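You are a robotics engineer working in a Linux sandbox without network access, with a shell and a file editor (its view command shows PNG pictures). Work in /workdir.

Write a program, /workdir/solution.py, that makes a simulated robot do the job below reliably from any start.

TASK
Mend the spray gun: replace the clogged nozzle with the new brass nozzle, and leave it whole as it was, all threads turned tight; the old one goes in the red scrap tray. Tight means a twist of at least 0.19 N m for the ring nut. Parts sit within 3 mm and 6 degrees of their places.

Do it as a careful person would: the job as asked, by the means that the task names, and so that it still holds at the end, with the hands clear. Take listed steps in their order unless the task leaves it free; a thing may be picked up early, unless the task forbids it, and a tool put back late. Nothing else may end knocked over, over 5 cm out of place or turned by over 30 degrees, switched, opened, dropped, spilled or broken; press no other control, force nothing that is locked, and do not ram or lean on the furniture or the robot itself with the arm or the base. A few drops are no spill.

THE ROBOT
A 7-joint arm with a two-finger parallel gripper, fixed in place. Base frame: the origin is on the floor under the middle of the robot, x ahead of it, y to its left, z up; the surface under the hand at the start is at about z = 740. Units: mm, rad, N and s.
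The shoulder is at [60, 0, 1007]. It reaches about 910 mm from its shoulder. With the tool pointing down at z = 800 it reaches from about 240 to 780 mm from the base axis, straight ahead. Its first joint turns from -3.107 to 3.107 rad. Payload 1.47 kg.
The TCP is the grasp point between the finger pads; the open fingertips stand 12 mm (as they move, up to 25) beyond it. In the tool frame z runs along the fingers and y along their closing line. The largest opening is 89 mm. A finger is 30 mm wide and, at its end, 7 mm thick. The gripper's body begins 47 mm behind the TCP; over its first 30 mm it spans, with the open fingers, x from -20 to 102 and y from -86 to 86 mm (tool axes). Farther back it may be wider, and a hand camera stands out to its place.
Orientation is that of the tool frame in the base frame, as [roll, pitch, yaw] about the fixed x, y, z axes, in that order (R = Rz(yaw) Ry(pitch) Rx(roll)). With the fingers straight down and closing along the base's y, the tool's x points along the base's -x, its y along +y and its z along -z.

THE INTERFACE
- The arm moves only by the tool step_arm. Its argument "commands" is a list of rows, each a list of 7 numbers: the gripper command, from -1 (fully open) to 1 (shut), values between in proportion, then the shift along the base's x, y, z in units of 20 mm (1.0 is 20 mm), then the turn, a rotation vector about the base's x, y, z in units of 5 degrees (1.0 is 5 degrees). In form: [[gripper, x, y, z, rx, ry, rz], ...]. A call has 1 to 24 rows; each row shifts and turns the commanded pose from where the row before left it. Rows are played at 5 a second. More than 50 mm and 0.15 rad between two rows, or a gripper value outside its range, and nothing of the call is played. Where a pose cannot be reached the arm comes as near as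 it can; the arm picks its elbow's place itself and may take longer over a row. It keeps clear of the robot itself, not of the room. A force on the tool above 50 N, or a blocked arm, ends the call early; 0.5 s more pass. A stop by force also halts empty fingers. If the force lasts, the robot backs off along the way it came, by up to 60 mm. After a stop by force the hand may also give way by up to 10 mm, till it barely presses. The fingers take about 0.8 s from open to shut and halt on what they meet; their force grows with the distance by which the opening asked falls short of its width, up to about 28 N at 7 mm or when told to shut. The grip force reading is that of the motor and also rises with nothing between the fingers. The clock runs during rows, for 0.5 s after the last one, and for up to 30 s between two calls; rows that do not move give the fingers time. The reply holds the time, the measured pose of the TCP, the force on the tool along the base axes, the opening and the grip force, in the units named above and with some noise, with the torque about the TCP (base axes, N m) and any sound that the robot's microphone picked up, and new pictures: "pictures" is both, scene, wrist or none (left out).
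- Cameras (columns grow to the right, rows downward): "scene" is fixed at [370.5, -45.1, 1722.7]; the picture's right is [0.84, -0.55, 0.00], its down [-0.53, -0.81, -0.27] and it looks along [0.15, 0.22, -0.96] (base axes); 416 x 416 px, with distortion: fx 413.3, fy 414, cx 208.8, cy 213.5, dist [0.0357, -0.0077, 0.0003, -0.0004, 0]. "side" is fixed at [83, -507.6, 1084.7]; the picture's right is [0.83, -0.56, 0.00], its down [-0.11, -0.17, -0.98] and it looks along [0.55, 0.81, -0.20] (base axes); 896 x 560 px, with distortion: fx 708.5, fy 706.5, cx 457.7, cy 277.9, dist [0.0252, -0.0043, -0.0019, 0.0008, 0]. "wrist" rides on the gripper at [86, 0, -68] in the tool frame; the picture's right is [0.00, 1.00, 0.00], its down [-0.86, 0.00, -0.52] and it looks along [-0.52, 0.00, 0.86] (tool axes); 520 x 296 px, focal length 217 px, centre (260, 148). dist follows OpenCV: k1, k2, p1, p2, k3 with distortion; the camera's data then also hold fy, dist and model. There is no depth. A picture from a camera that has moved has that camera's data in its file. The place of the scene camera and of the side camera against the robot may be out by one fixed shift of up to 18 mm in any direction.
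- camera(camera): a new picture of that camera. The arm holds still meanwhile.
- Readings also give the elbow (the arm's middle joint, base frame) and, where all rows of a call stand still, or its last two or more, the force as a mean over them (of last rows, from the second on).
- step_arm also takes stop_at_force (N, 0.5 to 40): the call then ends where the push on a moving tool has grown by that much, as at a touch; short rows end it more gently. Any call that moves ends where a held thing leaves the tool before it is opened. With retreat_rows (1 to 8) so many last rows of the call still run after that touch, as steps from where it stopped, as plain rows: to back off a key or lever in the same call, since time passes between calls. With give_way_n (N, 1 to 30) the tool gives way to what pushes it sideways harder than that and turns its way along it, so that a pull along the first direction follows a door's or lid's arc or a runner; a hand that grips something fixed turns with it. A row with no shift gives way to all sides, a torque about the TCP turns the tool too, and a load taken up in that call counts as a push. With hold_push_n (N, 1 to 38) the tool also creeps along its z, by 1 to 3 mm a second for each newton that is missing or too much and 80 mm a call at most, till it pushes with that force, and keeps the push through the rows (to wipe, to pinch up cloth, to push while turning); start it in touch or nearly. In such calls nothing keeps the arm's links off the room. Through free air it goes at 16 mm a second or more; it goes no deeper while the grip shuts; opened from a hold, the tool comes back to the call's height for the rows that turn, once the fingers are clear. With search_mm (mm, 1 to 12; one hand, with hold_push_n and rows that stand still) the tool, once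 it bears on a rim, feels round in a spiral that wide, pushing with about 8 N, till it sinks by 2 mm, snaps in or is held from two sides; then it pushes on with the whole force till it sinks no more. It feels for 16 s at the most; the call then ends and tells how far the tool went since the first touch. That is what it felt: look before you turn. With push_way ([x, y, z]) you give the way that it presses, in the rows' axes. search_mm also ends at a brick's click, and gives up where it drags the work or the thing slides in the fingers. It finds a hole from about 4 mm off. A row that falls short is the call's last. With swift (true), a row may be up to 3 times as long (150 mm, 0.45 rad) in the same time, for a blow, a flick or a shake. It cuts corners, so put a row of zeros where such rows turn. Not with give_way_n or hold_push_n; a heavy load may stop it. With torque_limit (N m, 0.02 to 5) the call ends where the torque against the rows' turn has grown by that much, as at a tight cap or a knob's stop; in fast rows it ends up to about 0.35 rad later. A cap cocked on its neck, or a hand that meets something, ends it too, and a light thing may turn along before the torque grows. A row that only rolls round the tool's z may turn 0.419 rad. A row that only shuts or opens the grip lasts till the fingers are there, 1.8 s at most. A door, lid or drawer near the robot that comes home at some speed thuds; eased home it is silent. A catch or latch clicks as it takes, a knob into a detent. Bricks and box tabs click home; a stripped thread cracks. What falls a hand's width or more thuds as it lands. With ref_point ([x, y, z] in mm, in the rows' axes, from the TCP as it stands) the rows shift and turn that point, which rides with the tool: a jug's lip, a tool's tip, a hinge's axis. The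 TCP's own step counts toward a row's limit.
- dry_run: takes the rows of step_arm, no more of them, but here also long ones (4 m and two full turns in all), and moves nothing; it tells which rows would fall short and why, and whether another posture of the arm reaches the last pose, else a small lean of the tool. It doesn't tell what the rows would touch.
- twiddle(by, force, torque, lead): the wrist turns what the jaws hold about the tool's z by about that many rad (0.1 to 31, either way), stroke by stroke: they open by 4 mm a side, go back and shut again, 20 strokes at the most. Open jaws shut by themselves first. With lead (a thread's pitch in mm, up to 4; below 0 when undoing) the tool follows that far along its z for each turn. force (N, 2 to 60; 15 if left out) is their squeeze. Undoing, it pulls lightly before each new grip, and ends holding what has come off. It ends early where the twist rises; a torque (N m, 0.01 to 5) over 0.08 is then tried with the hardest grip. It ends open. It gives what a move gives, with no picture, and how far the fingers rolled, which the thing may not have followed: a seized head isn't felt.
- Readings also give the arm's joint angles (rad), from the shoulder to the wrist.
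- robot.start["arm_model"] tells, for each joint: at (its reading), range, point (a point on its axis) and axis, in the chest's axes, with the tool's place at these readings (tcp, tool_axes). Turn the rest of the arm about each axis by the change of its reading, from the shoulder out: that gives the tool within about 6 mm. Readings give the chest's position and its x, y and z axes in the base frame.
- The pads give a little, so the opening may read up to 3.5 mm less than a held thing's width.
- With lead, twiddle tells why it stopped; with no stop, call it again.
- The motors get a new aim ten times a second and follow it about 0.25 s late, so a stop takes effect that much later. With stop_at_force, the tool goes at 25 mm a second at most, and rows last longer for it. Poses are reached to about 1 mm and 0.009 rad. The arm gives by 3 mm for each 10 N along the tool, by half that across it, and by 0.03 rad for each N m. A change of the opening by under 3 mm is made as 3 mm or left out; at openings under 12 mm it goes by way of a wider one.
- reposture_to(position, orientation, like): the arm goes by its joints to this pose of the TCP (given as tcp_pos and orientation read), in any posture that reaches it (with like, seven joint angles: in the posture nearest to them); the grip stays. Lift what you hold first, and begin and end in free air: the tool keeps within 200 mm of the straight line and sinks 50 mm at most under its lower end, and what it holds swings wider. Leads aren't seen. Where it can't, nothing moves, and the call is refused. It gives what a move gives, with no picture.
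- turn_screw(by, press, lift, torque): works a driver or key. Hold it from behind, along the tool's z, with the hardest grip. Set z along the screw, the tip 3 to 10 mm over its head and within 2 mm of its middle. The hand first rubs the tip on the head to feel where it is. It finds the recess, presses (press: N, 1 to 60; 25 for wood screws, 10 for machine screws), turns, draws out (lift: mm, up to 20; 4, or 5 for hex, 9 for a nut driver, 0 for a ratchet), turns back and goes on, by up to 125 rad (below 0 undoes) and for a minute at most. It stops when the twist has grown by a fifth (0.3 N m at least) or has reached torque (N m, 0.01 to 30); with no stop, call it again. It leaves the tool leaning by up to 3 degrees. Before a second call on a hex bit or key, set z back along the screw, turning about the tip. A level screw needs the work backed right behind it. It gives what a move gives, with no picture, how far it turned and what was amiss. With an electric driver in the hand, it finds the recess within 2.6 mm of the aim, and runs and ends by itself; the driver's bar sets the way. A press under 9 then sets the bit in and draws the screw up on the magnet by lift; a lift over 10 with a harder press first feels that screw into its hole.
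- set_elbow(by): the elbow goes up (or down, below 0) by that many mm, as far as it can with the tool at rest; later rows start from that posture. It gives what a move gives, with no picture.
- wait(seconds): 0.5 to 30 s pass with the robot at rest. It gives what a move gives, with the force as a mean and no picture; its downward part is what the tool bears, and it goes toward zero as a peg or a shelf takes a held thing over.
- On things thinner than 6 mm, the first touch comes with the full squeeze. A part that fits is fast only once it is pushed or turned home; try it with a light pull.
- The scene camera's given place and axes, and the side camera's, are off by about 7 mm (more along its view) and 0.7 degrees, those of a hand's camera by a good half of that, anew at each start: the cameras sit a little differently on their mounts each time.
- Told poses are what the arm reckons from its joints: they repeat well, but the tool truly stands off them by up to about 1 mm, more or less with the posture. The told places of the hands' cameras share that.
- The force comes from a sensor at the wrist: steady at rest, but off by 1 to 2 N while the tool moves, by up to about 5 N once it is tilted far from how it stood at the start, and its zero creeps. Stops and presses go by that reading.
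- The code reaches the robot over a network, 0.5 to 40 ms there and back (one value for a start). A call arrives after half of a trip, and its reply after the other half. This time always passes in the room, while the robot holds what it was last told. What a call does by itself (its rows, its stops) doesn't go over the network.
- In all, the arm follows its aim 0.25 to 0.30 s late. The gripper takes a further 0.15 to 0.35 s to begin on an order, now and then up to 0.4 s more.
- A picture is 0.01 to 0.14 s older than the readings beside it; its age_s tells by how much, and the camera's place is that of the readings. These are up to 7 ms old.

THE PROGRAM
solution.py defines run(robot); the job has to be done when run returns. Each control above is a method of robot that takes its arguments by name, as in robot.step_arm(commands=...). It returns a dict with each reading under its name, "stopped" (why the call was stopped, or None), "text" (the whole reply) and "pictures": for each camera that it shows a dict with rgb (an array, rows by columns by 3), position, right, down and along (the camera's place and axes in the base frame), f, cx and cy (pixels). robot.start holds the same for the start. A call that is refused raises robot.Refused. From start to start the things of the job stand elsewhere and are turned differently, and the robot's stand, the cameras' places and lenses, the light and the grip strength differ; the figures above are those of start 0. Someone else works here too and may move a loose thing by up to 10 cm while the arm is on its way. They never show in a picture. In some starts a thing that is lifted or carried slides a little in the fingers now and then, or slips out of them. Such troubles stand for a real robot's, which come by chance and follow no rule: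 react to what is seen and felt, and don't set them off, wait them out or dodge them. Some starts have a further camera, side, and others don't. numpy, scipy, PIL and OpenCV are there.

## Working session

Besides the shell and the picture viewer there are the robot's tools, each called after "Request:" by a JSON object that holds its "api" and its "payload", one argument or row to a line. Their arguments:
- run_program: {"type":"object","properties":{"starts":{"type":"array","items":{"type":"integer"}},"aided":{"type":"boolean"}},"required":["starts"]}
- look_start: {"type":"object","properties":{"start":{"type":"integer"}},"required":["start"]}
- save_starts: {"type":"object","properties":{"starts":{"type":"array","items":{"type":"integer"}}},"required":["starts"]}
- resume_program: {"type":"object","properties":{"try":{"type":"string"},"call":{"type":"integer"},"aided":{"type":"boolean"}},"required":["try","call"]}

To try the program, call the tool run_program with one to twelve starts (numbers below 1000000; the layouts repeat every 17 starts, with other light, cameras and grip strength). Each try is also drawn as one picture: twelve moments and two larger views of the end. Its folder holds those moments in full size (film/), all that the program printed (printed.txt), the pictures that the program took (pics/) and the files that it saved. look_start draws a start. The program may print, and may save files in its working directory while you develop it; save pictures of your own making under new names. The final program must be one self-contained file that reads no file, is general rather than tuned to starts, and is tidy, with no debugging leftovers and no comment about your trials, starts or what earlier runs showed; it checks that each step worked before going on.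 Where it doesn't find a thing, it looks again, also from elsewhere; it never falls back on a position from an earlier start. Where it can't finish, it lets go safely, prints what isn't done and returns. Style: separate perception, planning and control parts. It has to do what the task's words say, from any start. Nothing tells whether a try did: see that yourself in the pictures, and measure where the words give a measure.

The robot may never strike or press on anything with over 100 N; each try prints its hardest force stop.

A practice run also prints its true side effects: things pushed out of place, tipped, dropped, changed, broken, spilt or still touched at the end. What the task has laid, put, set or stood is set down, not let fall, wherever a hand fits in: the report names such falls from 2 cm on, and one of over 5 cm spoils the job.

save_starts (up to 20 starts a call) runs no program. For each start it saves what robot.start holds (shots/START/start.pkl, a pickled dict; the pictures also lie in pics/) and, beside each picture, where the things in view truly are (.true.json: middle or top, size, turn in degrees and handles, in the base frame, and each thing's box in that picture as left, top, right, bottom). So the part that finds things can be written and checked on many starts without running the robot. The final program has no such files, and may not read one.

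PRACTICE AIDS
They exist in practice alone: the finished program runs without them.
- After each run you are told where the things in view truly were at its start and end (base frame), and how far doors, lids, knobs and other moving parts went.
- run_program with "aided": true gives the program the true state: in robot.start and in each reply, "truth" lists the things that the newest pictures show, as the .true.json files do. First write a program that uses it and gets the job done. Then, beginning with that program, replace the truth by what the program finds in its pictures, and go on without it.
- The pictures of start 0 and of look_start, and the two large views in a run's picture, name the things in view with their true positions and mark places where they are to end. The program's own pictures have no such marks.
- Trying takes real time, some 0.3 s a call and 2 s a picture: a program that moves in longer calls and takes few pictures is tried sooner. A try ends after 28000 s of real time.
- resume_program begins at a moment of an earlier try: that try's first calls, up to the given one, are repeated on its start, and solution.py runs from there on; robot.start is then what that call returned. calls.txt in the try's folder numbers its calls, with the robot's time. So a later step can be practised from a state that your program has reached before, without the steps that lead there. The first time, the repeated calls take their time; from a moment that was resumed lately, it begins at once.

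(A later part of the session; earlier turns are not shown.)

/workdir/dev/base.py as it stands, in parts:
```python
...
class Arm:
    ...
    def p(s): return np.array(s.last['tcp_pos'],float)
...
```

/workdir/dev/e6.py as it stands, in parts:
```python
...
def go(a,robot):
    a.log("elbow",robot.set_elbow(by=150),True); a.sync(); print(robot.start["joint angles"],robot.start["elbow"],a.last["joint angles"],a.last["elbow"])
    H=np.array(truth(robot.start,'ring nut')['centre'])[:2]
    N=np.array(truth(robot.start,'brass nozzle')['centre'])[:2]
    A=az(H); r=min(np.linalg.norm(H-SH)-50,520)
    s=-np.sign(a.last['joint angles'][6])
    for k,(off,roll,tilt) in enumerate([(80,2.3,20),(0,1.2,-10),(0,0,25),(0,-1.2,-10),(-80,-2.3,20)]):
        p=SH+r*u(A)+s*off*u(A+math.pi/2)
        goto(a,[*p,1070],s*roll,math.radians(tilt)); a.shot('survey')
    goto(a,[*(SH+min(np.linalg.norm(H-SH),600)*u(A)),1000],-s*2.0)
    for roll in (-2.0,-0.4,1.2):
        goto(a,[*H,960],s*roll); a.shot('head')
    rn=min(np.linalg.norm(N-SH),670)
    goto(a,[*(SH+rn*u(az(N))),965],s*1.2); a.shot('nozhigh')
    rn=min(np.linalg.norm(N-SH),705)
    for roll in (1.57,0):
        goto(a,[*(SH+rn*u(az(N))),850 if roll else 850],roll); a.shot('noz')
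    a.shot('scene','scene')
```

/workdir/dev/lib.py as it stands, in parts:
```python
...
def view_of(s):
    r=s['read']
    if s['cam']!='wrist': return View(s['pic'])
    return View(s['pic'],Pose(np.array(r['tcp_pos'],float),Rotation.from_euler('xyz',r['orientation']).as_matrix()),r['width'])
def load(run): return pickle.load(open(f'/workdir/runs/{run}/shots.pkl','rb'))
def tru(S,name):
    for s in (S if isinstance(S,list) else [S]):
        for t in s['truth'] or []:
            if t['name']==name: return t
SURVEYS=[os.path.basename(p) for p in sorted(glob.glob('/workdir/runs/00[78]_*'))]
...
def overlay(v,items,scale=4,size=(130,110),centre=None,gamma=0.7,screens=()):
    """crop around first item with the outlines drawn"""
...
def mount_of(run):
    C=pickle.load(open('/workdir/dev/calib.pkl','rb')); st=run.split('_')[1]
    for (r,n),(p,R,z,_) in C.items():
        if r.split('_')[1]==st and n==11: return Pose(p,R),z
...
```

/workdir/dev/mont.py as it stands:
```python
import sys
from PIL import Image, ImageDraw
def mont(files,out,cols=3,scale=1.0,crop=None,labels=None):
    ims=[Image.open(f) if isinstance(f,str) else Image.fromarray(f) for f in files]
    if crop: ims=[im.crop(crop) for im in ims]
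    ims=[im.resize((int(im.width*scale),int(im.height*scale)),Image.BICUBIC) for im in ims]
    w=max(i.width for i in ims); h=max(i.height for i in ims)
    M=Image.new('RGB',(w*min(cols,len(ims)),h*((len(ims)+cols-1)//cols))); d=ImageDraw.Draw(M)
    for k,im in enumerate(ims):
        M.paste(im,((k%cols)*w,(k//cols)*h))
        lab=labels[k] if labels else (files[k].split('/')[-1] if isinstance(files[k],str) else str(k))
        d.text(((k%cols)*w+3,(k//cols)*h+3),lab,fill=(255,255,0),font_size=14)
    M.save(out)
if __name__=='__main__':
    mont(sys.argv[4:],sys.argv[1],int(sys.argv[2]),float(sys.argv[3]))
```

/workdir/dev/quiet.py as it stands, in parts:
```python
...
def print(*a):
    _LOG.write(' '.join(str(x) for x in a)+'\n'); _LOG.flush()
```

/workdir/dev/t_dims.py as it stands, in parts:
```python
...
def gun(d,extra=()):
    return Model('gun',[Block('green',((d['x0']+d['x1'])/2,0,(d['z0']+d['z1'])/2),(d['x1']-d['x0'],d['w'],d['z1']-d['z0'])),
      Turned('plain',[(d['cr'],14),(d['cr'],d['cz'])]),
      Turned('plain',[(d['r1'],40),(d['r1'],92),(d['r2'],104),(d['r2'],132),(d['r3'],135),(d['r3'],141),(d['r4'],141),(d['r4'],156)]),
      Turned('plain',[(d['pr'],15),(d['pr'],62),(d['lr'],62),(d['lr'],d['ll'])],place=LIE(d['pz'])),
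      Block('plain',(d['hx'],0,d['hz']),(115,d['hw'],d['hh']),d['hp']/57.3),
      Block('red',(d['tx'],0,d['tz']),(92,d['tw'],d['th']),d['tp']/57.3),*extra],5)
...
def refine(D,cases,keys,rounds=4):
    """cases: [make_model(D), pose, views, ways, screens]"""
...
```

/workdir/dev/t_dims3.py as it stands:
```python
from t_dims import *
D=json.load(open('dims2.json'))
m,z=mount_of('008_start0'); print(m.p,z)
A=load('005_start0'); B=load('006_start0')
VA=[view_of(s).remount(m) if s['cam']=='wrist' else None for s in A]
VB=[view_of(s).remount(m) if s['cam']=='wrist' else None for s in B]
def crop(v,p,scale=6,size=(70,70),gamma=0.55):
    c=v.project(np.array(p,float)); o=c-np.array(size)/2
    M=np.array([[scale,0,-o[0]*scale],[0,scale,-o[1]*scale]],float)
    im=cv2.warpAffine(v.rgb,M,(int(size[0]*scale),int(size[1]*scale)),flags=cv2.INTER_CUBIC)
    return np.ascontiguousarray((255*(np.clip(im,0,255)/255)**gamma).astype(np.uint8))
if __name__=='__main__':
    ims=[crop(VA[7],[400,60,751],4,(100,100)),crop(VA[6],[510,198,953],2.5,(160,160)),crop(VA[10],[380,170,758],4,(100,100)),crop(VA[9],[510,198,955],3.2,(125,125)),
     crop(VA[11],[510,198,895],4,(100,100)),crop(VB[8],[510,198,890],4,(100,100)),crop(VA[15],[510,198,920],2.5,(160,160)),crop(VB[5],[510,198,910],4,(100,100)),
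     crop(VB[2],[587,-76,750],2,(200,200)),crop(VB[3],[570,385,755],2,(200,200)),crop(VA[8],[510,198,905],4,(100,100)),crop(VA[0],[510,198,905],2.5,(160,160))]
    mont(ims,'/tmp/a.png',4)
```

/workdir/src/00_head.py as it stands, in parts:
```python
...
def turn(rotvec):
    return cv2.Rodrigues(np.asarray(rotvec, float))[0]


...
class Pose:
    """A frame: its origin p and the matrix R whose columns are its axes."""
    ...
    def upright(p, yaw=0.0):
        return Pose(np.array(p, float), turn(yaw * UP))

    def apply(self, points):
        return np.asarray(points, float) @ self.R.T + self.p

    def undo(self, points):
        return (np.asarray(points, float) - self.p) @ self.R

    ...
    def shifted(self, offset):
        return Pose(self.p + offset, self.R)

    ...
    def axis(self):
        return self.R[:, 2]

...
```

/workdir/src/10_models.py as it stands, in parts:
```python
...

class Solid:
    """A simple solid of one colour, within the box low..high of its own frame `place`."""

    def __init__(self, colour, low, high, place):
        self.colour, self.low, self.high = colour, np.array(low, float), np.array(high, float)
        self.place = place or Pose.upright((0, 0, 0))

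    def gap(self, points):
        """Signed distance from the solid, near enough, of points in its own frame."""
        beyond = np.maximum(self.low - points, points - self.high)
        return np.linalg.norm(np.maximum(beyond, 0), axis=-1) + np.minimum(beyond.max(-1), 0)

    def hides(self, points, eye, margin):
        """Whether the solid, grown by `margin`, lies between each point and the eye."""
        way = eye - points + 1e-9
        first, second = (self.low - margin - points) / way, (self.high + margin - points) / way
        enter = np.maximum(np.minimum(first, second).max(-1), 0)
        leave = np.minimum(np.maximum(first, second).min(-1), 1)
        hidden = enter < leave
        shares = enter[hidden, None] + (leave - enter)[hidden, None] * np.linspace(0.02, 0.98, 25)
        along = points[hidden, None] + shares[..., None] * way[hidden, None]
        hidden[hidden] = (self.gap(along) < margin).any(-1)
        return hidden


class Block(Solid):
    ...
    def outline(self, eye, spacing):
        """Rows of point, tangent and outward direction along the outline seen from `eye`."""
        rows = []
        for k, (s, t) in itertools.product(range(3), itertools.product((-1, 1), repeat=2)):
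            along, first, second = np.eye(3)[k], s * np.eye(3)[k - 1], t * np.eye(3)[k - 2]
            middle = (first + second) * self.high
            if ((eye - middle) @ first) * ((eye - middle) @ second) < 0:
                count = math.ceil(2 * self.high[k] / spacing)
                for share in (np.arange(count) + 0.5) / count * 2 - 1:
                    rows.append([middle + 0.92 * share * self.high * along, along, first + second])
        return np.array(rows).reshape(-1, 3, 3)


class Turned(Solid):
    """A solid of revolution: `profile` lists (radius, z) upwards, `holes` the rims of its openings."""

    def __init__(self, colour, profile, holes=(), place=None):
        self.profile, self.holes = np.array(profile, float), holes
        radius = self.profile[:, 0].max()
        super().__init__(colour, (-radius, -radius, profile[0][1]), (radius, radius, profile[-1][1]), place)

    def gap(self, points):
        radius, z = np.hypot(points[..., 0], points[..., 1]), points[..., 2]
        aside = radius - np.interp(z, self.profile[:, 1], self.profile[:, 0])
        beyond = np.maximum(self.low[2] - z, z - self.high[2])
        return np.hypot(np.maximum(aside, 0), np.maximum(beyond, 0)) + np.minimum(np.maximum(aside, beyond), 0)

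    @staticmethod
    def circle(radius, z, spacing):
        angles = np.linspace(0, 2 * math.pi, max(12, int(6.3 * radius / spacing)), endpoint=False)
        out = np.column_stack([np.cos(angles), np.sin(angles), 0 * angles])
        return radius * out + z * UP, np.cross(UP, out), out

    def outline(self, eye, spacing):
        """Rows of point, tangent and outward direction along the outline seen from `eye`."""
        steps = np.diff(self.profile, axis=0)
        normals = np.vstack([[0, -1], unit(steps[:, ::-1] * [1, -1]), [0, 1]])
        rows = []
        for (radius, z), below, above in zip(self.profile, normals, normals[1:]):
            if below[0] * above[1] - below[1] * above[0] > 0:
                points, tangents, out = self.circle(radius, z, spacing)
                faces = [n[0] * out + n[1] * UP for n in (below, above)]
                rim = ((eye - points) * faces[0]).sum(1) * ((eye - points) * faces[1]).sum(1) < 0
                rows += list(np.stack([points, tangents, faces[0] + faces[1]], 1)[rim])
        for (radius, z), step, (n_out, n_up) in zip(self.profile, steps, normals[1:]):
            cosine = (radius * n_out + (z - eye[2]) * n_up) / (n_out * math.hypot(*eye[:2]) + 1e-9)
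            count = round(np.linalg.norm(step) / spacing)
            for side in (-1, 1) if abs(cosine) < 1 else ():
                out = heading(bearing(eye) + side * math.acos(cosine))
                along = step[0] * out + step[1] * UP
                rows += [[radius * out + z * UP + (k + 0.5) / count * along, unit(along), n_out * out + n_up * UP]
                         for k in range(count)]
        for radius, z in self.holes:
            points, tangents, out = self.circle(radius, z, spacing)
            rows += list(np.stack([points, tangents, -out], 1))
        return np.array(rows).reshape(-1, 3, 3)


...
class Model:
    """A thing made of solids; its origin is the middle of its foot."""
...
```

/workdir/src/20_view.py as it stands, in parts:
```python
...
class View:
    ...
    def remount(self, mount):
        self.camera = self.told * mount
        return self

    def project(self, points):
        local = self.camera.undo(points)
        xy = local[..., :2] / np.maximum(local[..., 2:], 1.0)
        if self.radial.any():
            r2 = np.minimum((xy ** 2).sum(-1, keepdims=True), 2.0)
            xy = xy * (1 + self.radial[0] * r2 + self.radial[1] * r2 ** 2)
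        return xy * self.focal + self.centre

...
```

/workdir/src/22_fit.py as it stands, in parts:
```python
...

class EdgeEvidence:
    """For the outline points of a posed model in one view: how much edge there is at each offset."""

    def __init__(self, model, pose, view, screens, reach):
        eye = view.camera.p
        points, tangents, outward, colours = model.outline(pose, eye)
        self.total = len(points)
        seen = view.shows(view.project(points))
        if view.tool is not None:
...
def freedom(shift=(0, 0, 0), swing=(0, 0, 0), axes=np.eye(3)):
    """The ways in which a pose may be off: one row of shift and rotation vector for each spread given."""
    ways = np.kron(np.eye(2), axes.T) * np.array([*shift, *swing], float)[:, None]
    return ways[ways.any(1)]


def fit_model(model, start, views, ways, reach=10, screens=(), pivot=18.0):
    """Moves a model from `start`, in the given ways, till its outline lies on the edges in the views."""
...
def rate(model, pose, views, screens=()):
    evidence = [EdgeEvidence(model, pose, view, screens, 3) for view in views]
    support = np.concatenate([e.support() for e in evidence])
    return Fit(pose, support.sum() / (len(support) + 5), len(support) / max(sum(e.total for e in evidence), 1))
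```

View /tmp/a.png

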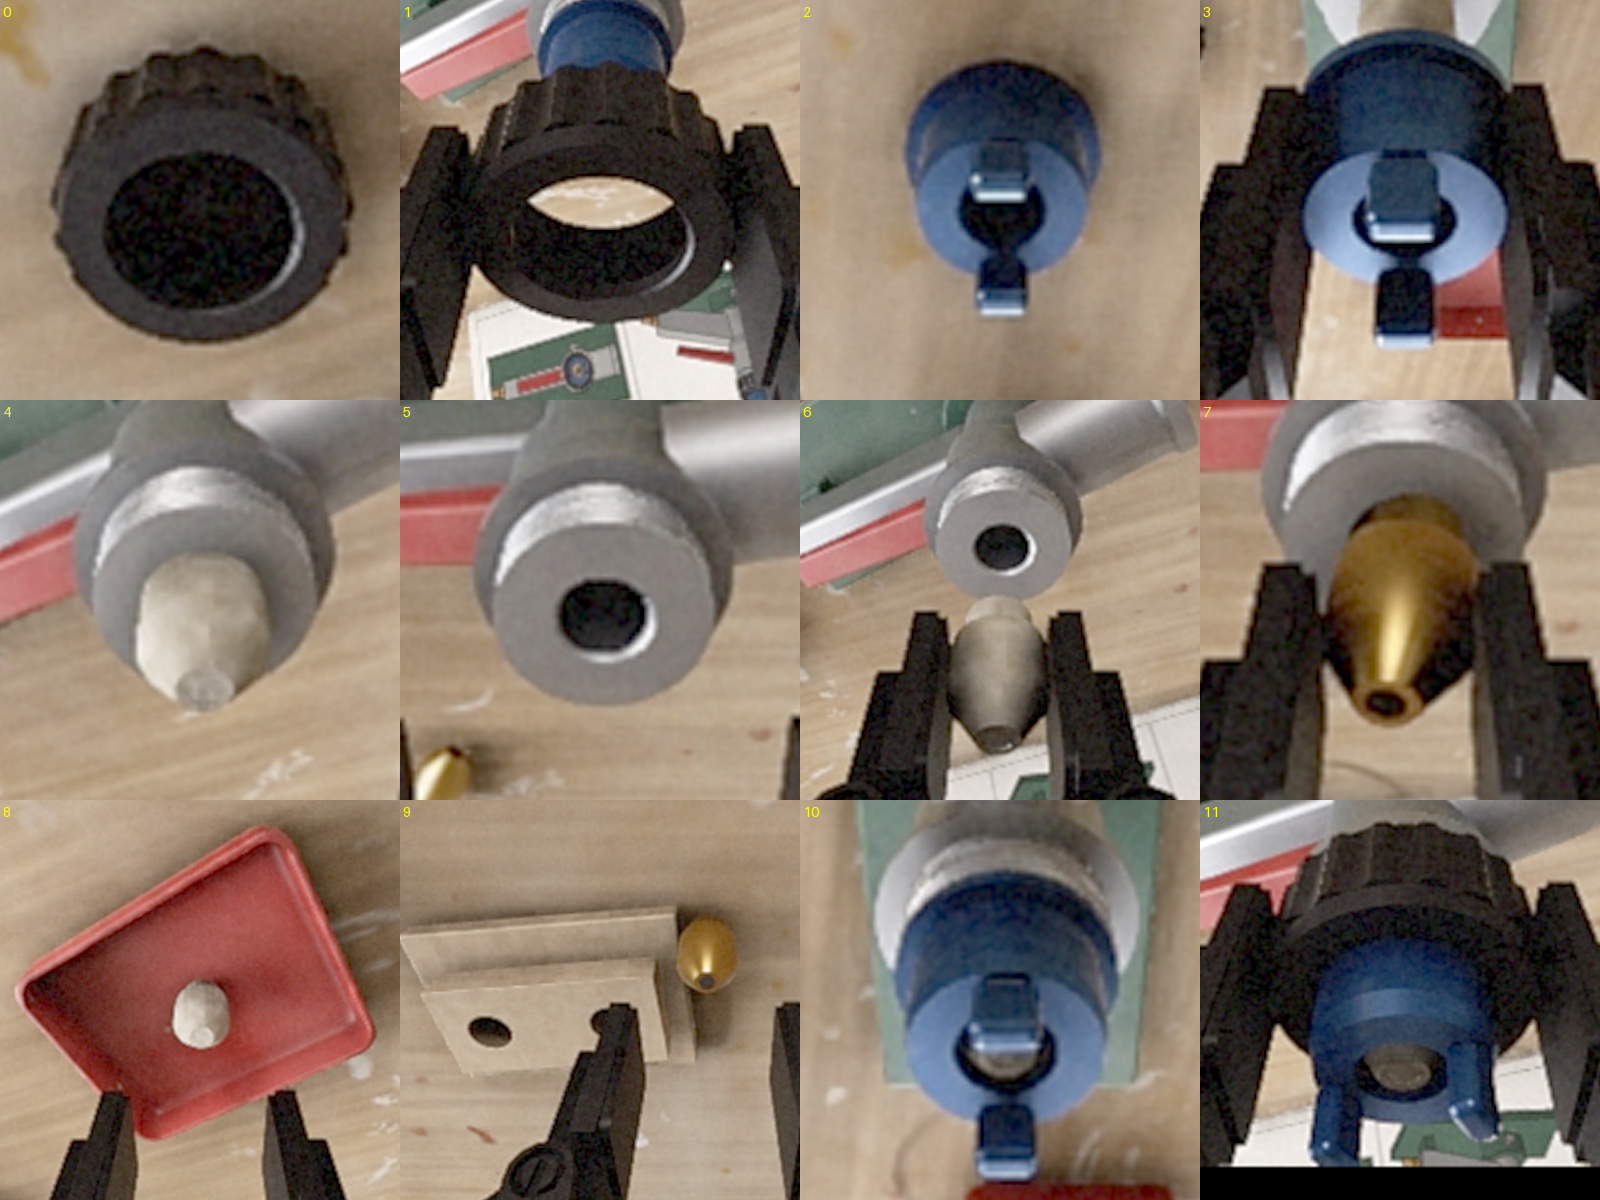

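```bash
cd /workdir/dev && cat > t_dims4.py <<'EOF'
from t_dims3 import *
D.update(Cz=19,Cr2=15.5,Ct=23,Cu=25,Cr3=9,Rb2=25.5,Br=8,Hr=21,Fz=142,Fr=25,Nz4=20,Ni=3,Tx=60,Ty=50,Tz=24,Hr2=19.5,Hz2=154.5)
def ringm(d): return Model('ring',[Turned('black',[(d['Rr'],d['Rb']),(d['Rr'],d['Rt']),(d['Rr2'],d['Rt']+0.5),(d['Rr2'],22)],holes=[(d['Rh'],22)])],2.5)
def capm(d): return Model('cap',[Turned('blue',[(d['Cf'],0),(d['Cf'],d['Cfz']),(d['Cr'],d['Cfz']),(d['Cr'],d['Cz']),(d['Cr3'],d['Cu'])],holes=[(d['Ch'],d['Cu'])]),
   *[Block('blue',(s*d['Hx'],0,d['Hz']-7),(d['Ht'],d['Hw'],14)) for s in (-1,1)]],2)
def headm(d): return Model('head',[Turned('plain',[(d['r1'],40),(d['r1'],92),(d['r2'],104),(d['r2'],132),(d['Fr'],d['Fz']-6),(d['Fr'],d['Fz']),(d['Hr'],d['Fz']),(d['Hr'],156)]),Turned('black',[(d['Br'],156),(d['Br'],156.01)])],2)
def nozm(d,c='brass'): return Model('noz',[Turned(c,[(d['Ns'],0),(d['Ns'],d['Nz1']),(d['Nr'],d['Nz1']),(d['Nr'],d['Nz2']),(d['Nt'],36)],holes=[(d['Ni'],36)] if c=='brass' else [])],1.5)
U=lambda x,y,h,a=0: Pose.upright((x,y,z+h),math.radians(a))
F2=freedom((3,3,0)); F3=freedom((3,3,1.5),(0.02,0.02,0)); FY=freedom((3,3,0),(0,0,0.1))
if __name__=='__main__':
    g=fit_model(gun(D),U(510,198,0,-79),[VB[8],VA[15],VB[0]],freedom((5,5,0),(0,0,0.05))).pose; print(g.p)
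    G=[(gun(D),g)]
    hc=[[headm,g,[VB[8],VA[15],VB[0]],freedom((3,3,0)),[(nozm(D),U(510,198,187))]]]
    hc=[[headm,g,[v],freedom((3,3,0)),()] for v in (VB[8],VA[15],VB[0])]
    refine(D,hc,['Br','Hr','Fz','Fr','r2'],4); print([c[1].p for c in hc])
    rc=[[ringm,U(400,60,0),[VA[7],VB[13],VA[10],VB[9]],F2,()],[ringm,U(510,198,202.6),[VA[6]],F3,()],[ringm,U(508.8,198.3,196.8),[VB[14]],F3,()]]
    refine(D,rc,['Rr','Rb','Rt','Rr2','Rh'],4); print([c[1].p for c in rc])
    cc=[[capm,U(380,170,0,-79),[VA[10]],FY,()],[capm,U(510,198,156,-79),[VA[8]],FY,()],[capm,U(510,198,196.7,-79),[VA[9]],FY,()],[capm,U(510,198,156,-79),[VB[12]],FY,()]]
    refine(D,cc,['Cf','Cfz','Cr','Cz','Cr3','Cu','Ch','Hx','Hz','Ht','Hw'],5); print([(c[1].p,round(math.degrees(c[1].yaw),1)) for c in cc])
    oldm=lambda d: nozm(d,'plain')
    nc=[[oldm,U(510,198,144),[VA[11]],F2,G],[oldm,U(510,198,187),[VA[15]],F2,()],[oldm,U(587,-76,4),[VB[2]],F2,()],[nozm,U(545,429,0),[VB[3]],F2,()],[nozm,U(544,429,211.5),[VB[4]],freedom((3,3,1),(0.1,0.1,0)),()],[nozm,U(509.5,197.5,160),[VB[5]],freedom((3,3,1),(0.1,0.1,0)),()]]
    refine(D,nc,['Ns','Nz1','Nr','Nz2','Nt','Ni'],5); print([(c[1].p,round(math.degrees(c[1].lean),1)) for c in nc])
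    ims=[]
    for c in hc+rc+cc+nc:
        v=c[2][0]; s=np.linalg.norm(v.camera.p-c[1].apply(20*UP if c[0] is not headm else 150*UP)); n=217*(85 if c[0] in(ringm,headm) else 62)/s
        ims.append(overlay(v,[(c[0](D),c[1])],380/n,(n,n),centre=v.project(c[1].apply(150*UP)) if c[0] is headm else None,screens=c[4],gamma=0.55)); print(round(rate(c[0](D),c[1],c[2],c[4]).support,2),end=' ')
    mont(ims,'/tmp/a.png',4); json.dump(D,open('dims4.json','w'))
EOF
python t_dims4.py
```

```text
[ 2.06 -1.65  1.73] 739.806718947402
[510.52 198.85 739.81]
0 0.32 0.61
1 0.355 0.19
2 0.358 0.1
3 0.358 {'Br': 8.06, 'Hr': 20.14, 'Fz': 142.14, 'Fr': 25.05, 'r2': 22.58}
[array([510.17, 198.53, 739.81]), array([509.96, 198.68, 739.81]), array([510.19, 198.67, 739.81])]
0 0.46 0.55
1 0.498 0.2
2 0.508 0.11
3 0.503 {'Rr': 27.41, 'Rb': 0.56, 'Rt': 16.99, 'Rr2': 25.23, 'Rh': 17.78}
[array([401.12,  60.16, 739.81]), array([511.06, 197.8 , 941.34]), array([511.1 , 198.01, 936.12])]
0 0.45 1.44
1 0.538 1.38
2 0.59 1.05
3 0.617 0.51
4 0.626 {'Cf': 19.66, 'Cfz': 3.71, 'Cr': 15.39, 'Cz': 23.59, 'Cr3': 10.27, 'Cu': 23.44, 'Ch': 8.12, 'Hx': 11.53, 'Hz': 33.34, 'Ht': 4.89, 'Hw': 8.73}
[(array([380.25, 170.82, 739.81]), -80.3), (array([510.98, 198.35, 895.81]), -79.7), (array([510.58, 198.85, 936.51]), -79.4), (array([509.66, 202.66, 895.81]), -78.7)]
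0 0.374 0.94
1 0.409 0.47
2 0.44 0.29
3 0.453 0.18
4 0.465 {'Ns': 7.82, 'Nz1': 9.73, 'Nr': 11.04, 'Nz2': 24.52, 'Nt': 4.34, 'Ni': 2.91}
[(array([511.03, 198.01, 883.81]), 0.0), (array([510.4 , 197.48, 926.81]), 0.0), (array([588.32, -75.98, 743.81]), 0.0), (array([546.22, 428.74, 739.81]), 0.0), (array([539.24, 431.  , 950.51]), 14.4), (array([505.43, 198.87, 900.57]), 11.6)]
0.36 0.35 0.36 0.46 0.5 0.55 0.64 0.69 0.48 0.69 0.37 0.3 0.44 0.71 0.45 0.5 
```

View /tmp/a.png

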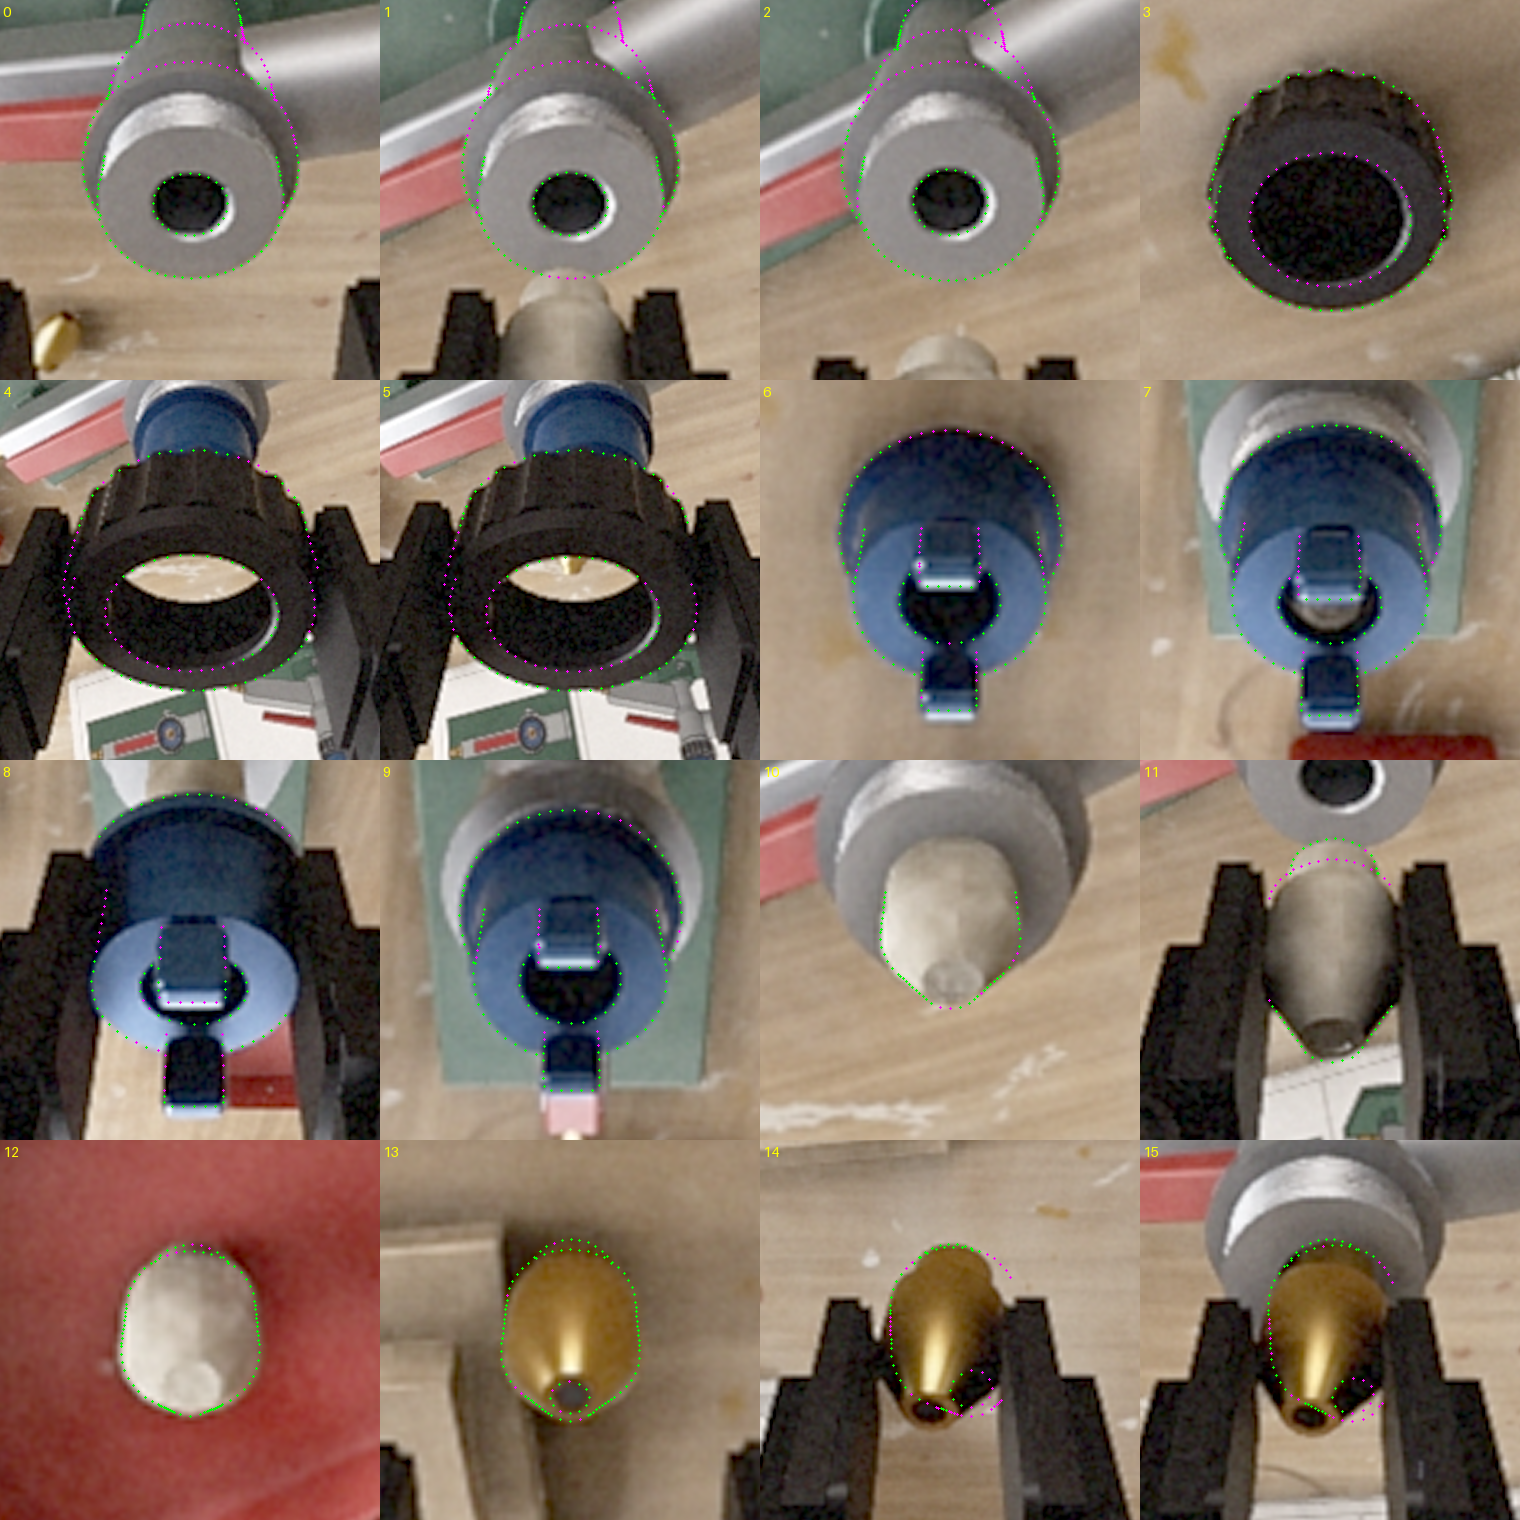

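```bash
cd /workdir/dev && ls ../shots/0 ../shots/0/pics && python - <<'EOF'
from lib import *
ims=[]
import matplotlib
EOF
cat > t_lay.py <<'EOF'
from lib import *
ims=[]
for s in range(17):
    T={}
    for f in glob.glob(f'/workdir/shots/{s}/pics/*.true.json'):
        J=json.load(open(f))
        for t in (J if isinstance(J,list) else J.get('things',J.get('truth'))): T[t['name']]=t
    st=pickle.load(open(f'/workdir/shots/{s}/start.pkl','rb'))
    im=np.full((380,330,3),255,np.uint8); P=lambda p:(int(p[0]*0.3+5),int(190-p[1]*0.3))
    for n,t in T.items():
        c=t.get('centre',t.get('top')); b=cv2.boxPoints(((c[0],c[1]),tuple(t['size'][:2]),t['yaw']))
        col={'pl':(0,128,0),'br':(200,150,0),'gu':(255,0,0),'sp':(100,100,100)}.get(n[:2],(0,0,255))
        cv2.polylines(im,[np.array([P(q) for q in b])],True,col)
    cv2.circle(im,P((60,0)),int(715*.3),(200,200,200)); cv2.circle(im,P((60,0)),int(300*.3),(200,200,200)); cv2.circle(im,P(st['tcp_pos']),3,(255,0,255),-1)
    cv2.putText(im,str(s),(10,30),0,0.8,(0,0,0)); ims.append(im)
    print(s,st['tcp_pos'],st['orientation'],st['joint angles'][6],sorted(k[:8] for k in T)==sorted(k[:8] for k in T) and len(T))
mont(ims,'/tmp/a.png',6,0.8)
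EOF
python t_lay.py
```

```text
../shots/0:
pics
start.pkl

../shots/0/pics:
000_scene.json
000_scene.png
000_scene.true.json
000_side.json
000_side.png
000_side.true.json
000_wrist.json
000_wrist.png
000_wrist.true.json
0 [397.7, 153.0, 1128.2] [-3.142, 0.0, 3.14] -2.456 6
1 [186.7, -435.2, 1180.6] [-3.14, 0.002, -3.142] 1.854 6
2 [390.6, -33.3, 1090.4] [3.14, 0.0, 3.141] -2.623 6
3 [382.5, 47.1, 1155.6] [3.14, 0.0, 3.142] -2.426 6
4 [142.6, 345.9, 1148.6] [3.14, 0.002, 3.142] -1.806 6
5 [205.0, -384.1, 1134.1] [3.14, 0.0, -3.142] 1.93 6
6 [434.3, 55.4, 1097.0] [-3.141, 0.0, 3.14] -2.485 7
7 [407.9, -153.3, 1144.7] [3.142, 0.0, -3.142] 2.705 6
8 [386.9, 51.9, 1157.3] [-3.142, 0.0, 3.142] -2.431 6
9 [340.6, 320.8, 1108.2] [3.141, 0.0, 3.142] -2.292 6
10 [363.3, 346.2, 1082.4] [-3.141, -0.004, 3.14] -2.292 7
11 [396.1, -16.7, 1152.1] [3.141, -0.002, 3.139] 2.386 6
12 [370.4, -7.1, 1109.3] [3.142, -0.001, 3.141] -2.471 7
13 [412.0, 136.8, 1132.2] [-3.142, 0.0, -3.141] -2.503 6
14 [338.4, 139.8, 1151.7] [-3.14, 0.0, 3.14] -2.409 6
15 [358.0, -352.1, 1159.5] [-3.142, 0.0, 3.141] 2.272 6
16 [363.9, 59.1, 1114.0] [-3.14, 0.002, 3.142] -2.379 7Traceback (most recent call last):
  File "<stdin>", line 3, in <module>
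ModuleNotFoundError: No module named 'matplotlib'
```

View /tmp/a.png

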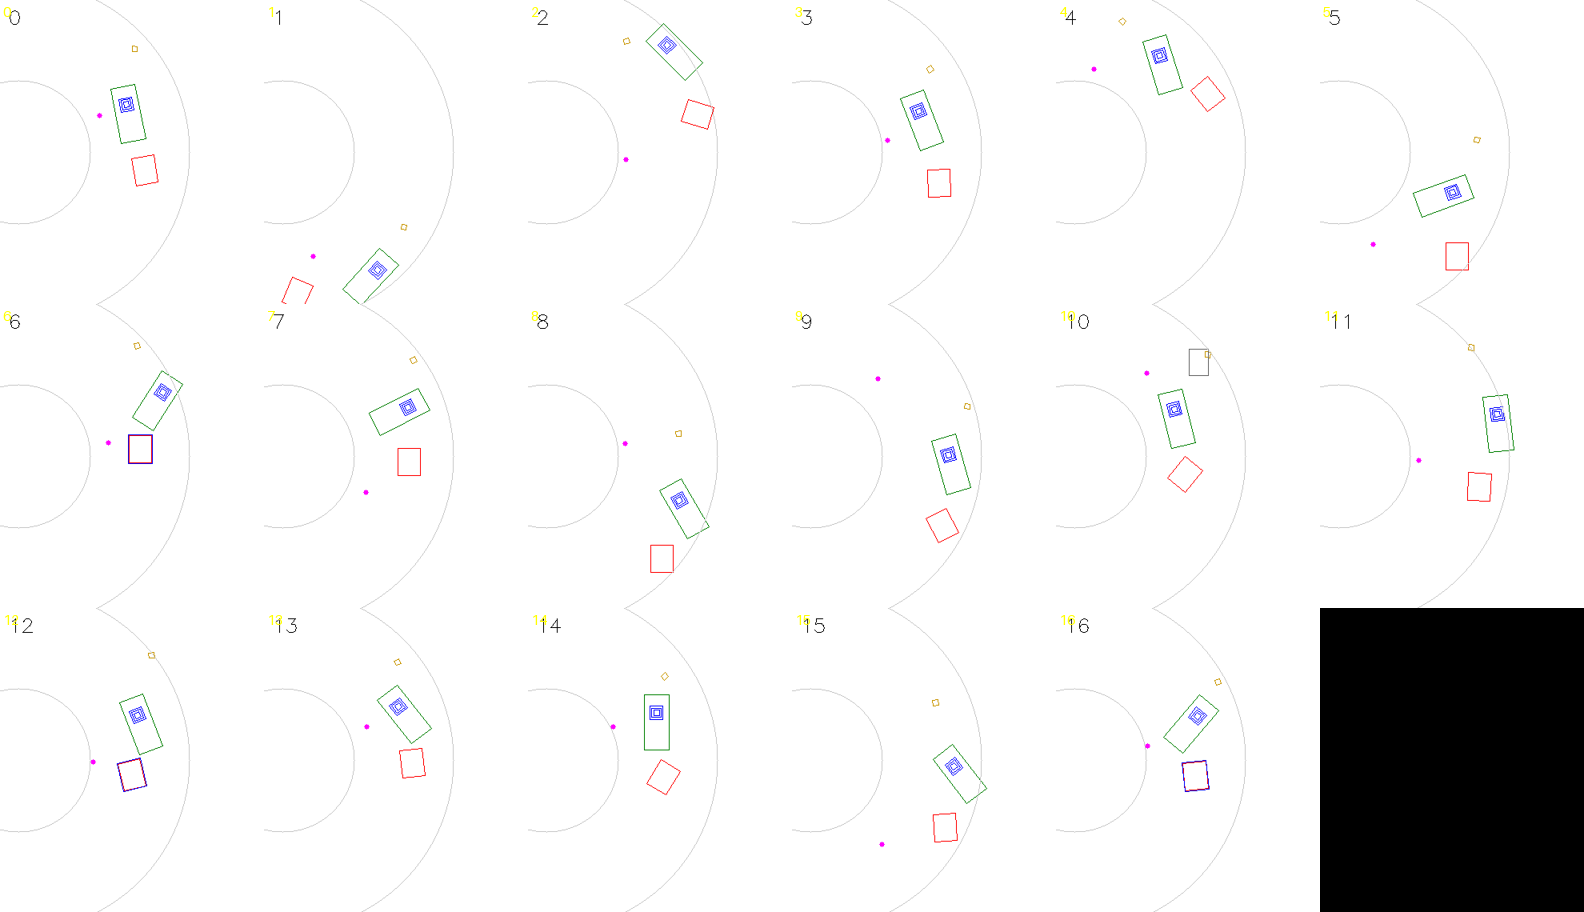

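```bash
cd /workdir && python - <<'EOF'
import re
p='src/10_models.py'; s=open(p).read()
s=s.replace('''        rows = []
        for k, (s, t) in itertools.product(range(3), itertools.product((-1, 1), repeat=2)):''','''        rows = []
        for k, (s, t) in itertools.product(range(3), itertools.product((-1, 1), repeat=2)):''')
s=s.replace('''        for radius, z in self.holes:
            points, tangents, out = self.circle(radius, z, spacing)
            rows += list(np.stack([points, tangents, -out], 1))
        return np.array(rows).reshape(-1, 3, 3)
''','''        return np.array(rows).reshape(-1, 3, 3)


class Hole(Solid):
    """The rim of a round opening in a face that looks up, or down with `facing` = -1."""

    def __init__(self, colour, radius, middle, facing=1):
        place = Pose(np.array(middle, float), np.diag([1.0, facing, facing]))
        super().__init__(colour, (0, 0, 0), (0, 0, 0), place)
        self.radius = radius

    def outline(self, eye, spacing):
        return np.stack(circle(self.radius, 0.0, min(spacing, 2.0)), 1) if eye[2] > 0 else np.zeros((0, 3, 3))
''')
s=s.replace('''    @staticmethod
    def circle(radius, z, spacing):
        angles = np.linspace(0, 2 * math.pi, max(12, int(6.3 * radius / spacing)), endpoint=False)
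        out = np.column_stack([np.cos(angles), np.sin(angles), 0 * angles])
        return radius * out + z * UP, np.cross(UP, out), out

''','')
s=s.replace('self.circle(','circle(')
s=s.replace('''class Solid:''','''def circle(radius, z, spacing):
    """Points, tangents and outward directions around the z axis."""
    angles = np.linspace(0, 2 * math.pi, max(12, int(6.3 * radius / spacing)), endpoint=False)
    out = np.column_stack([np.cos(angles), np.sin(angles), 0 * angles])
    return radius * out + z * UP, np.cross(UP, out), out


class Solid:''')
s=s.replace('''`profile` lists (radius, z) upwards, `holes` the rims of its openings."""

    def __init__(self, colour, profile, holes=(), place=None):
        self.profile, self.holes = np.array(profile, float), holes''','''`profile` lists (radius, z) upwards."""

    def __init__(self, colour, profile, place=None):
        self.profile = np.array(profile, float)''')
open(p,'w').write(s)
EOF
cat > dev/t_board.py <<'EOF'
from t_dims import *
def board(d): return Model('board',[Block('plain',(0,0,d['z1']/2),(d['l1'],d['w1'],d['z1'])),Block('plain',(d['bx'],d['by'],d['z2']/2),(d['l2'],d['w2'],d['z2'])),*[Hole('black',d['hr'],(d['bx']+s*d['hx'],d['hy'],d['z2'])) for s in (-1,1)]],4)
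def tray(d): return Model('tray',[Block('red',(0,0,d['th']/2),(d['tl'],d['tw'],d['th']))],5)
D=dict(z1=9,l1=110,w1=80,bx=0,by=0,z2=23,l2=84,w2=40,hr=7,hx=22,hy=0,th=25,tl=120,tw=100)
bc=[];tc=[]
for run in SURVEYS:
    S=load(run); m,z=mount_of(run); V=[view_of(s).remount(m) for s in S if s['cam']=='wrist']
    t=tru(S,'spares board'); n=tru(S,'brass nozzle')
    if t:
        P=Pose.upright([*t['centre'][:2],z],math.radians(t['yaw'])); print(run,t['centre'],t['yaw'],P.undo(n['centre']),n['tilt'])
        bc.append([board,P,V[8:11],freedom((3,3,0),(0,0,0.03)),()])
    t=tru(S,'gun scrap'); tc.append([tray,Pose.upright([*t['top'][:2],z],math.radians(t['yaw'])),V[:8],freedom((3,3,0),(0,0,0.03)),()])
refine(D,bc,['z1','l1','w1','by','z2','l2','w2','hr','hx','hy'],6)
refine(D,tc,['th','tl','tw'],3)
mont([overlay(c[2][k],[(c[0](D),c[1])],1.6,(240,200)) for c in bc[:4] for k in (1,2)]+[overlay(c[2][2],[(c[0](D),c[1])],3.2,(120,100)) for c in tc[:4]],'/tmp/a.png',4)
EOF
cd dev && python t_board.py
```

```text
007_start1 [511.0, -291.0, 751.0] -134.0 [-23.08  55.57  17.8 ] 0
007_start11 [605.0, 368.0, 751.0] -97.0 [-84.47  -1.3   10.91] 90
008_start0 [577.0, 365.0, 751.0] -85.0 [-66.55 -26.3   18.19] 0
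008_start12 [573.0, 389.0, 751.0] -94.0 [-49.82  38.62  26.68] 0
008_start13 [600.0, 442.0, 751.0] -68.0 [  8.67 -69.29  10.86] 90
008_start2 [360.0, 533.0, 751.0] -35.0 [ 68.58 -38.66  17.48] 0
008_start3 [574.0, 402.0, 751.0] -73.0 [ 50.12 -31.01  27.34] 7
008_start5 [578.0, 65.0, 751.0] -99.0 [ 5.43 61.61  9.76] 90
008_start6 [584.0, 504.0, 751.0] -56.0 [ 21.09 -49.21  18.7 ] 0
008_start9 [636.0, 200.0, 751.0] -102.0 [-23.06  74.84  10.51] 90
0 0.278 3.62
1 0.363 2.85
2 0.459 1.44
3 0.506 0.29
4 0.513 0.05
5 0.513 {'z1': 8.57, 'l1': 109.42, 'w1': 79.44, 'by': -0.0, 'z2': 23.0, 'l2': 89.74, 'w2': 43.96, 'hr': 8.18, 'hx': 24.96, 'hy': -0.01}
0 0.424 3.73
1 0.607 3.77
2 0.731 {'th': 24.17, 'tl': 114.4, 'tw': 95.26}
```

View /tmp/a.png

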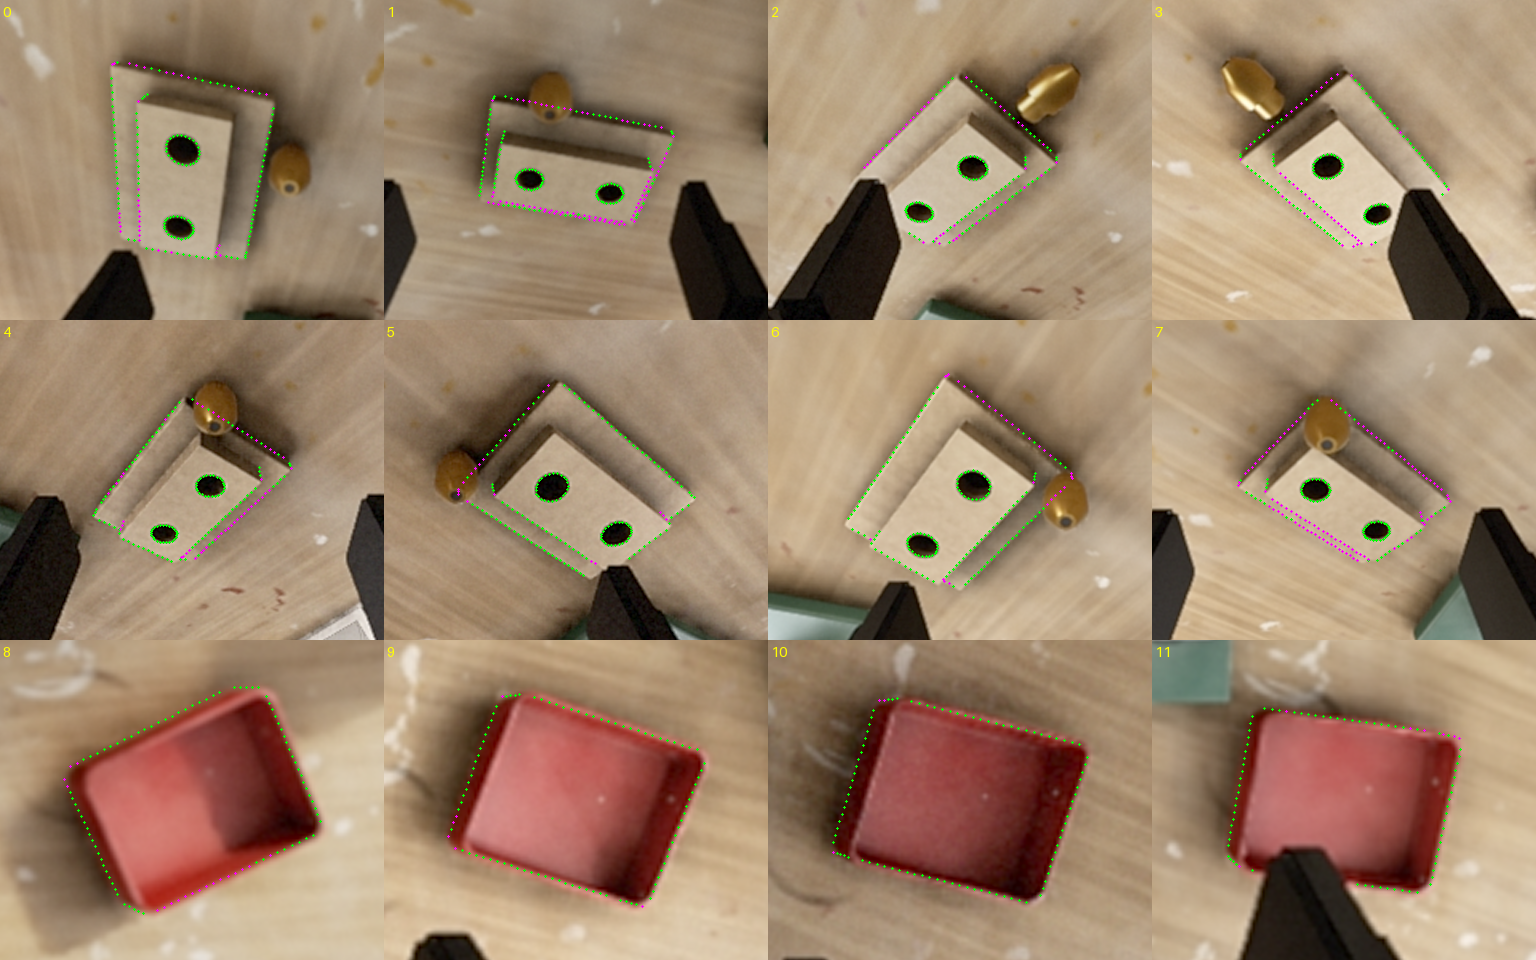

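```bash
cd /workdir && cat > src/11_things.py <<'EOF'
HEAD_TOP = 156.0      # the face of the gun's head, above the bench
TRAY_FLOOR = 4.0

# The gun's origin lies on the bench under the head's axis, and its x axis runs along the handle.
PLATE = Block("green", (40, 0, 8.9), (229, 103, 9.7))
GUN = Model("spray gun", [
    PLATE,
    Turned("plain", [(28.3, 14), (28.3, 40)]),
    Turned("plain", [(17.2, 40), (17.2, 92), (22.6, 104), (22.6, 132), (25, 136), (25, 142), (20.1, 142),
                     (20.1, HEAD_TOP)]),
    Turned("plain", [(19.1, 15), (19.1, 62), (20.9, 62), (20.9, 66)],
           Pose(107.7 * UP, turn([0, -math.pi / 2, 0]))),
    Block("plain", (68.6, 0, 56.1), (115, 21.4, 32.7), pitch=0.192),
    Block("red", (60, 0, 102.9), (92, 16.2, 4.7), pitch=0.22)], spacing=4.0)
BORE = Model("bore", [Hole("black", 8.1, (0, 0, HEAD_TOP))])
AIR_INLET = Model("air inlet", [Block("brass", (140, 0, 42), (40, 20, 20))])

TRAY = Model("scrap tray", [Block("red", (0, 0, 12), (115, 96, 24))], spacing=5.0)
BOARD = Model("spares board", [Block("plain", (0, 0, 4.3), (110, 80, 8.6)), Block("plain", (0, 0, 11.5), (90, 44, 23)),
                               Hole("black", 8.2, (25, 0, 23)), Hole("black", 8.2, (-25, 0, 23))], spacing=5.0)

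NOZZLE_PROFILE = [(7.6, 0), (7.6, 10), (10.8, 11), (10.8, 24), (4.6, 36)]


@dataclass(eq=False)
class Part:
    """A part of the gun's head.  Its origin is the middle of its foot, its z axis points up on the gun."""
    model: Model
    colour: str
    width: float          # across the jaws
    height: float
    seat: float           # the height of its foot above the bench when it sits on the gun
    bare: float           # how much of it stays free below the fingertips
    keyed: bool = False   # whether it has to be in line with the gun's handle

    @property
    def name(self):
        return self.model.name

    @property
    def hold(self):
        """The height of the TCP above its foot when it is held upright."""
        return self.bare + fingertip_reach(self.width)

    def middle(self, pose):
        return pose.apply(self.height / 2 * UP)

    def on_gun(self, gun):
        return gun.shifted(self.seat * UP)


RING = Part(Model("ring nut", [Turned("black", [(27.4, 0.5), (27.4, 17), (25.2, 17.5), (25.2, 22)]),
                               Hole("plain", 17.8, (0, 0, 22)), Hole("plain", 21.0, (0, 0, 0.5), -1)], spacing=2.5),
            "black", width=55.5, height=22.0, seat=142.0, bare=2.0)
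CAP = Part(Model("air cap", [Turned("blue", [(19.6, 0), (19.6, 3.7), (16, 3.7), (16, 22), (15.2, 23.6)]),
                             Block("blue", (11.8, 0, 28), (4.8, 8.6, 13)), Block("blue", (-11.8, 0, 28), (4.8, 8.6, 13)),
                             Hole("plain", 8.1, (0, 0, 23.6))]),
           "blue", width=32.0, height=36.0, seat=HEAD_TOP, bare=7.0, keyed=True)
OLD_NOZZLE = Part(Model("clogged nozzle", [Turned("plain", NOZZLE_PROFILE)], spacing=1.5),
                  "plaster", width=22.0, height=36.0, seat=144.0, bare=14.0)
NEW_NOZZLE = Part(Model("brass nozzle", [Turned("brass", NOZZLE_PROFILE), Hole("plain", 3.0, (0, 0, 36))], spacing=1.5),
                  "brass", width=22.0, height=36.0, seat=144.0, bare=14.0)


def fingertip_reach(width):
    """How far the fingertips stand beyond the TCP at this opening; they swing on 55 mm links."""
    return math.sqrt(55.0 ** 2 - (width / 2 - 9.0) ** 2) - 29.8


def fingers(width):
    tip = fingertip_reach(width)
    return Model("fingers", [Block("black", (0, side * (width / 2 + thick / 2), tip - back - 20), (30, thick, 40))
                             for side in (-1, 1) for thick, back in ((8, 0), (13, 15), (34, 42))])


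EOF
python - <<'EOF'
p='/workdir/src/22_fit.py'; s=open(p).read()
s=s[s.index('class EdgeEvidence'):]
open(p,'w').write(s)
EOF
cat > dev/t_fing.py <<'EOF'
from lib import *
m,z=mount_of('008_start0')
A=load('005_start0'); B=load('006_start0'); C=load('008_start0')
ims=[]
for s in (C[1],A[7],A[10],B[3],B[4],A[9]):
    v=view_of(s).remount(m); im=np.ascontiguousarray((255*(v.rgb/255)**0.6).astype(np.uint8))
    for b in fingers(v.width).solids:
        c=(v.tool*b.place).apply(list(itertools.product(*zip(b.low,b.high))))
        cv2.polylines(im,[cv2.convexHull(v.project(c).astype(np.int32))],True,(0,255,0))
    ims.append(im)
mont(ims,'/tmp/a.png',3)
EOF
cd dev && python t_fing.py
```

```text
(no output)
```

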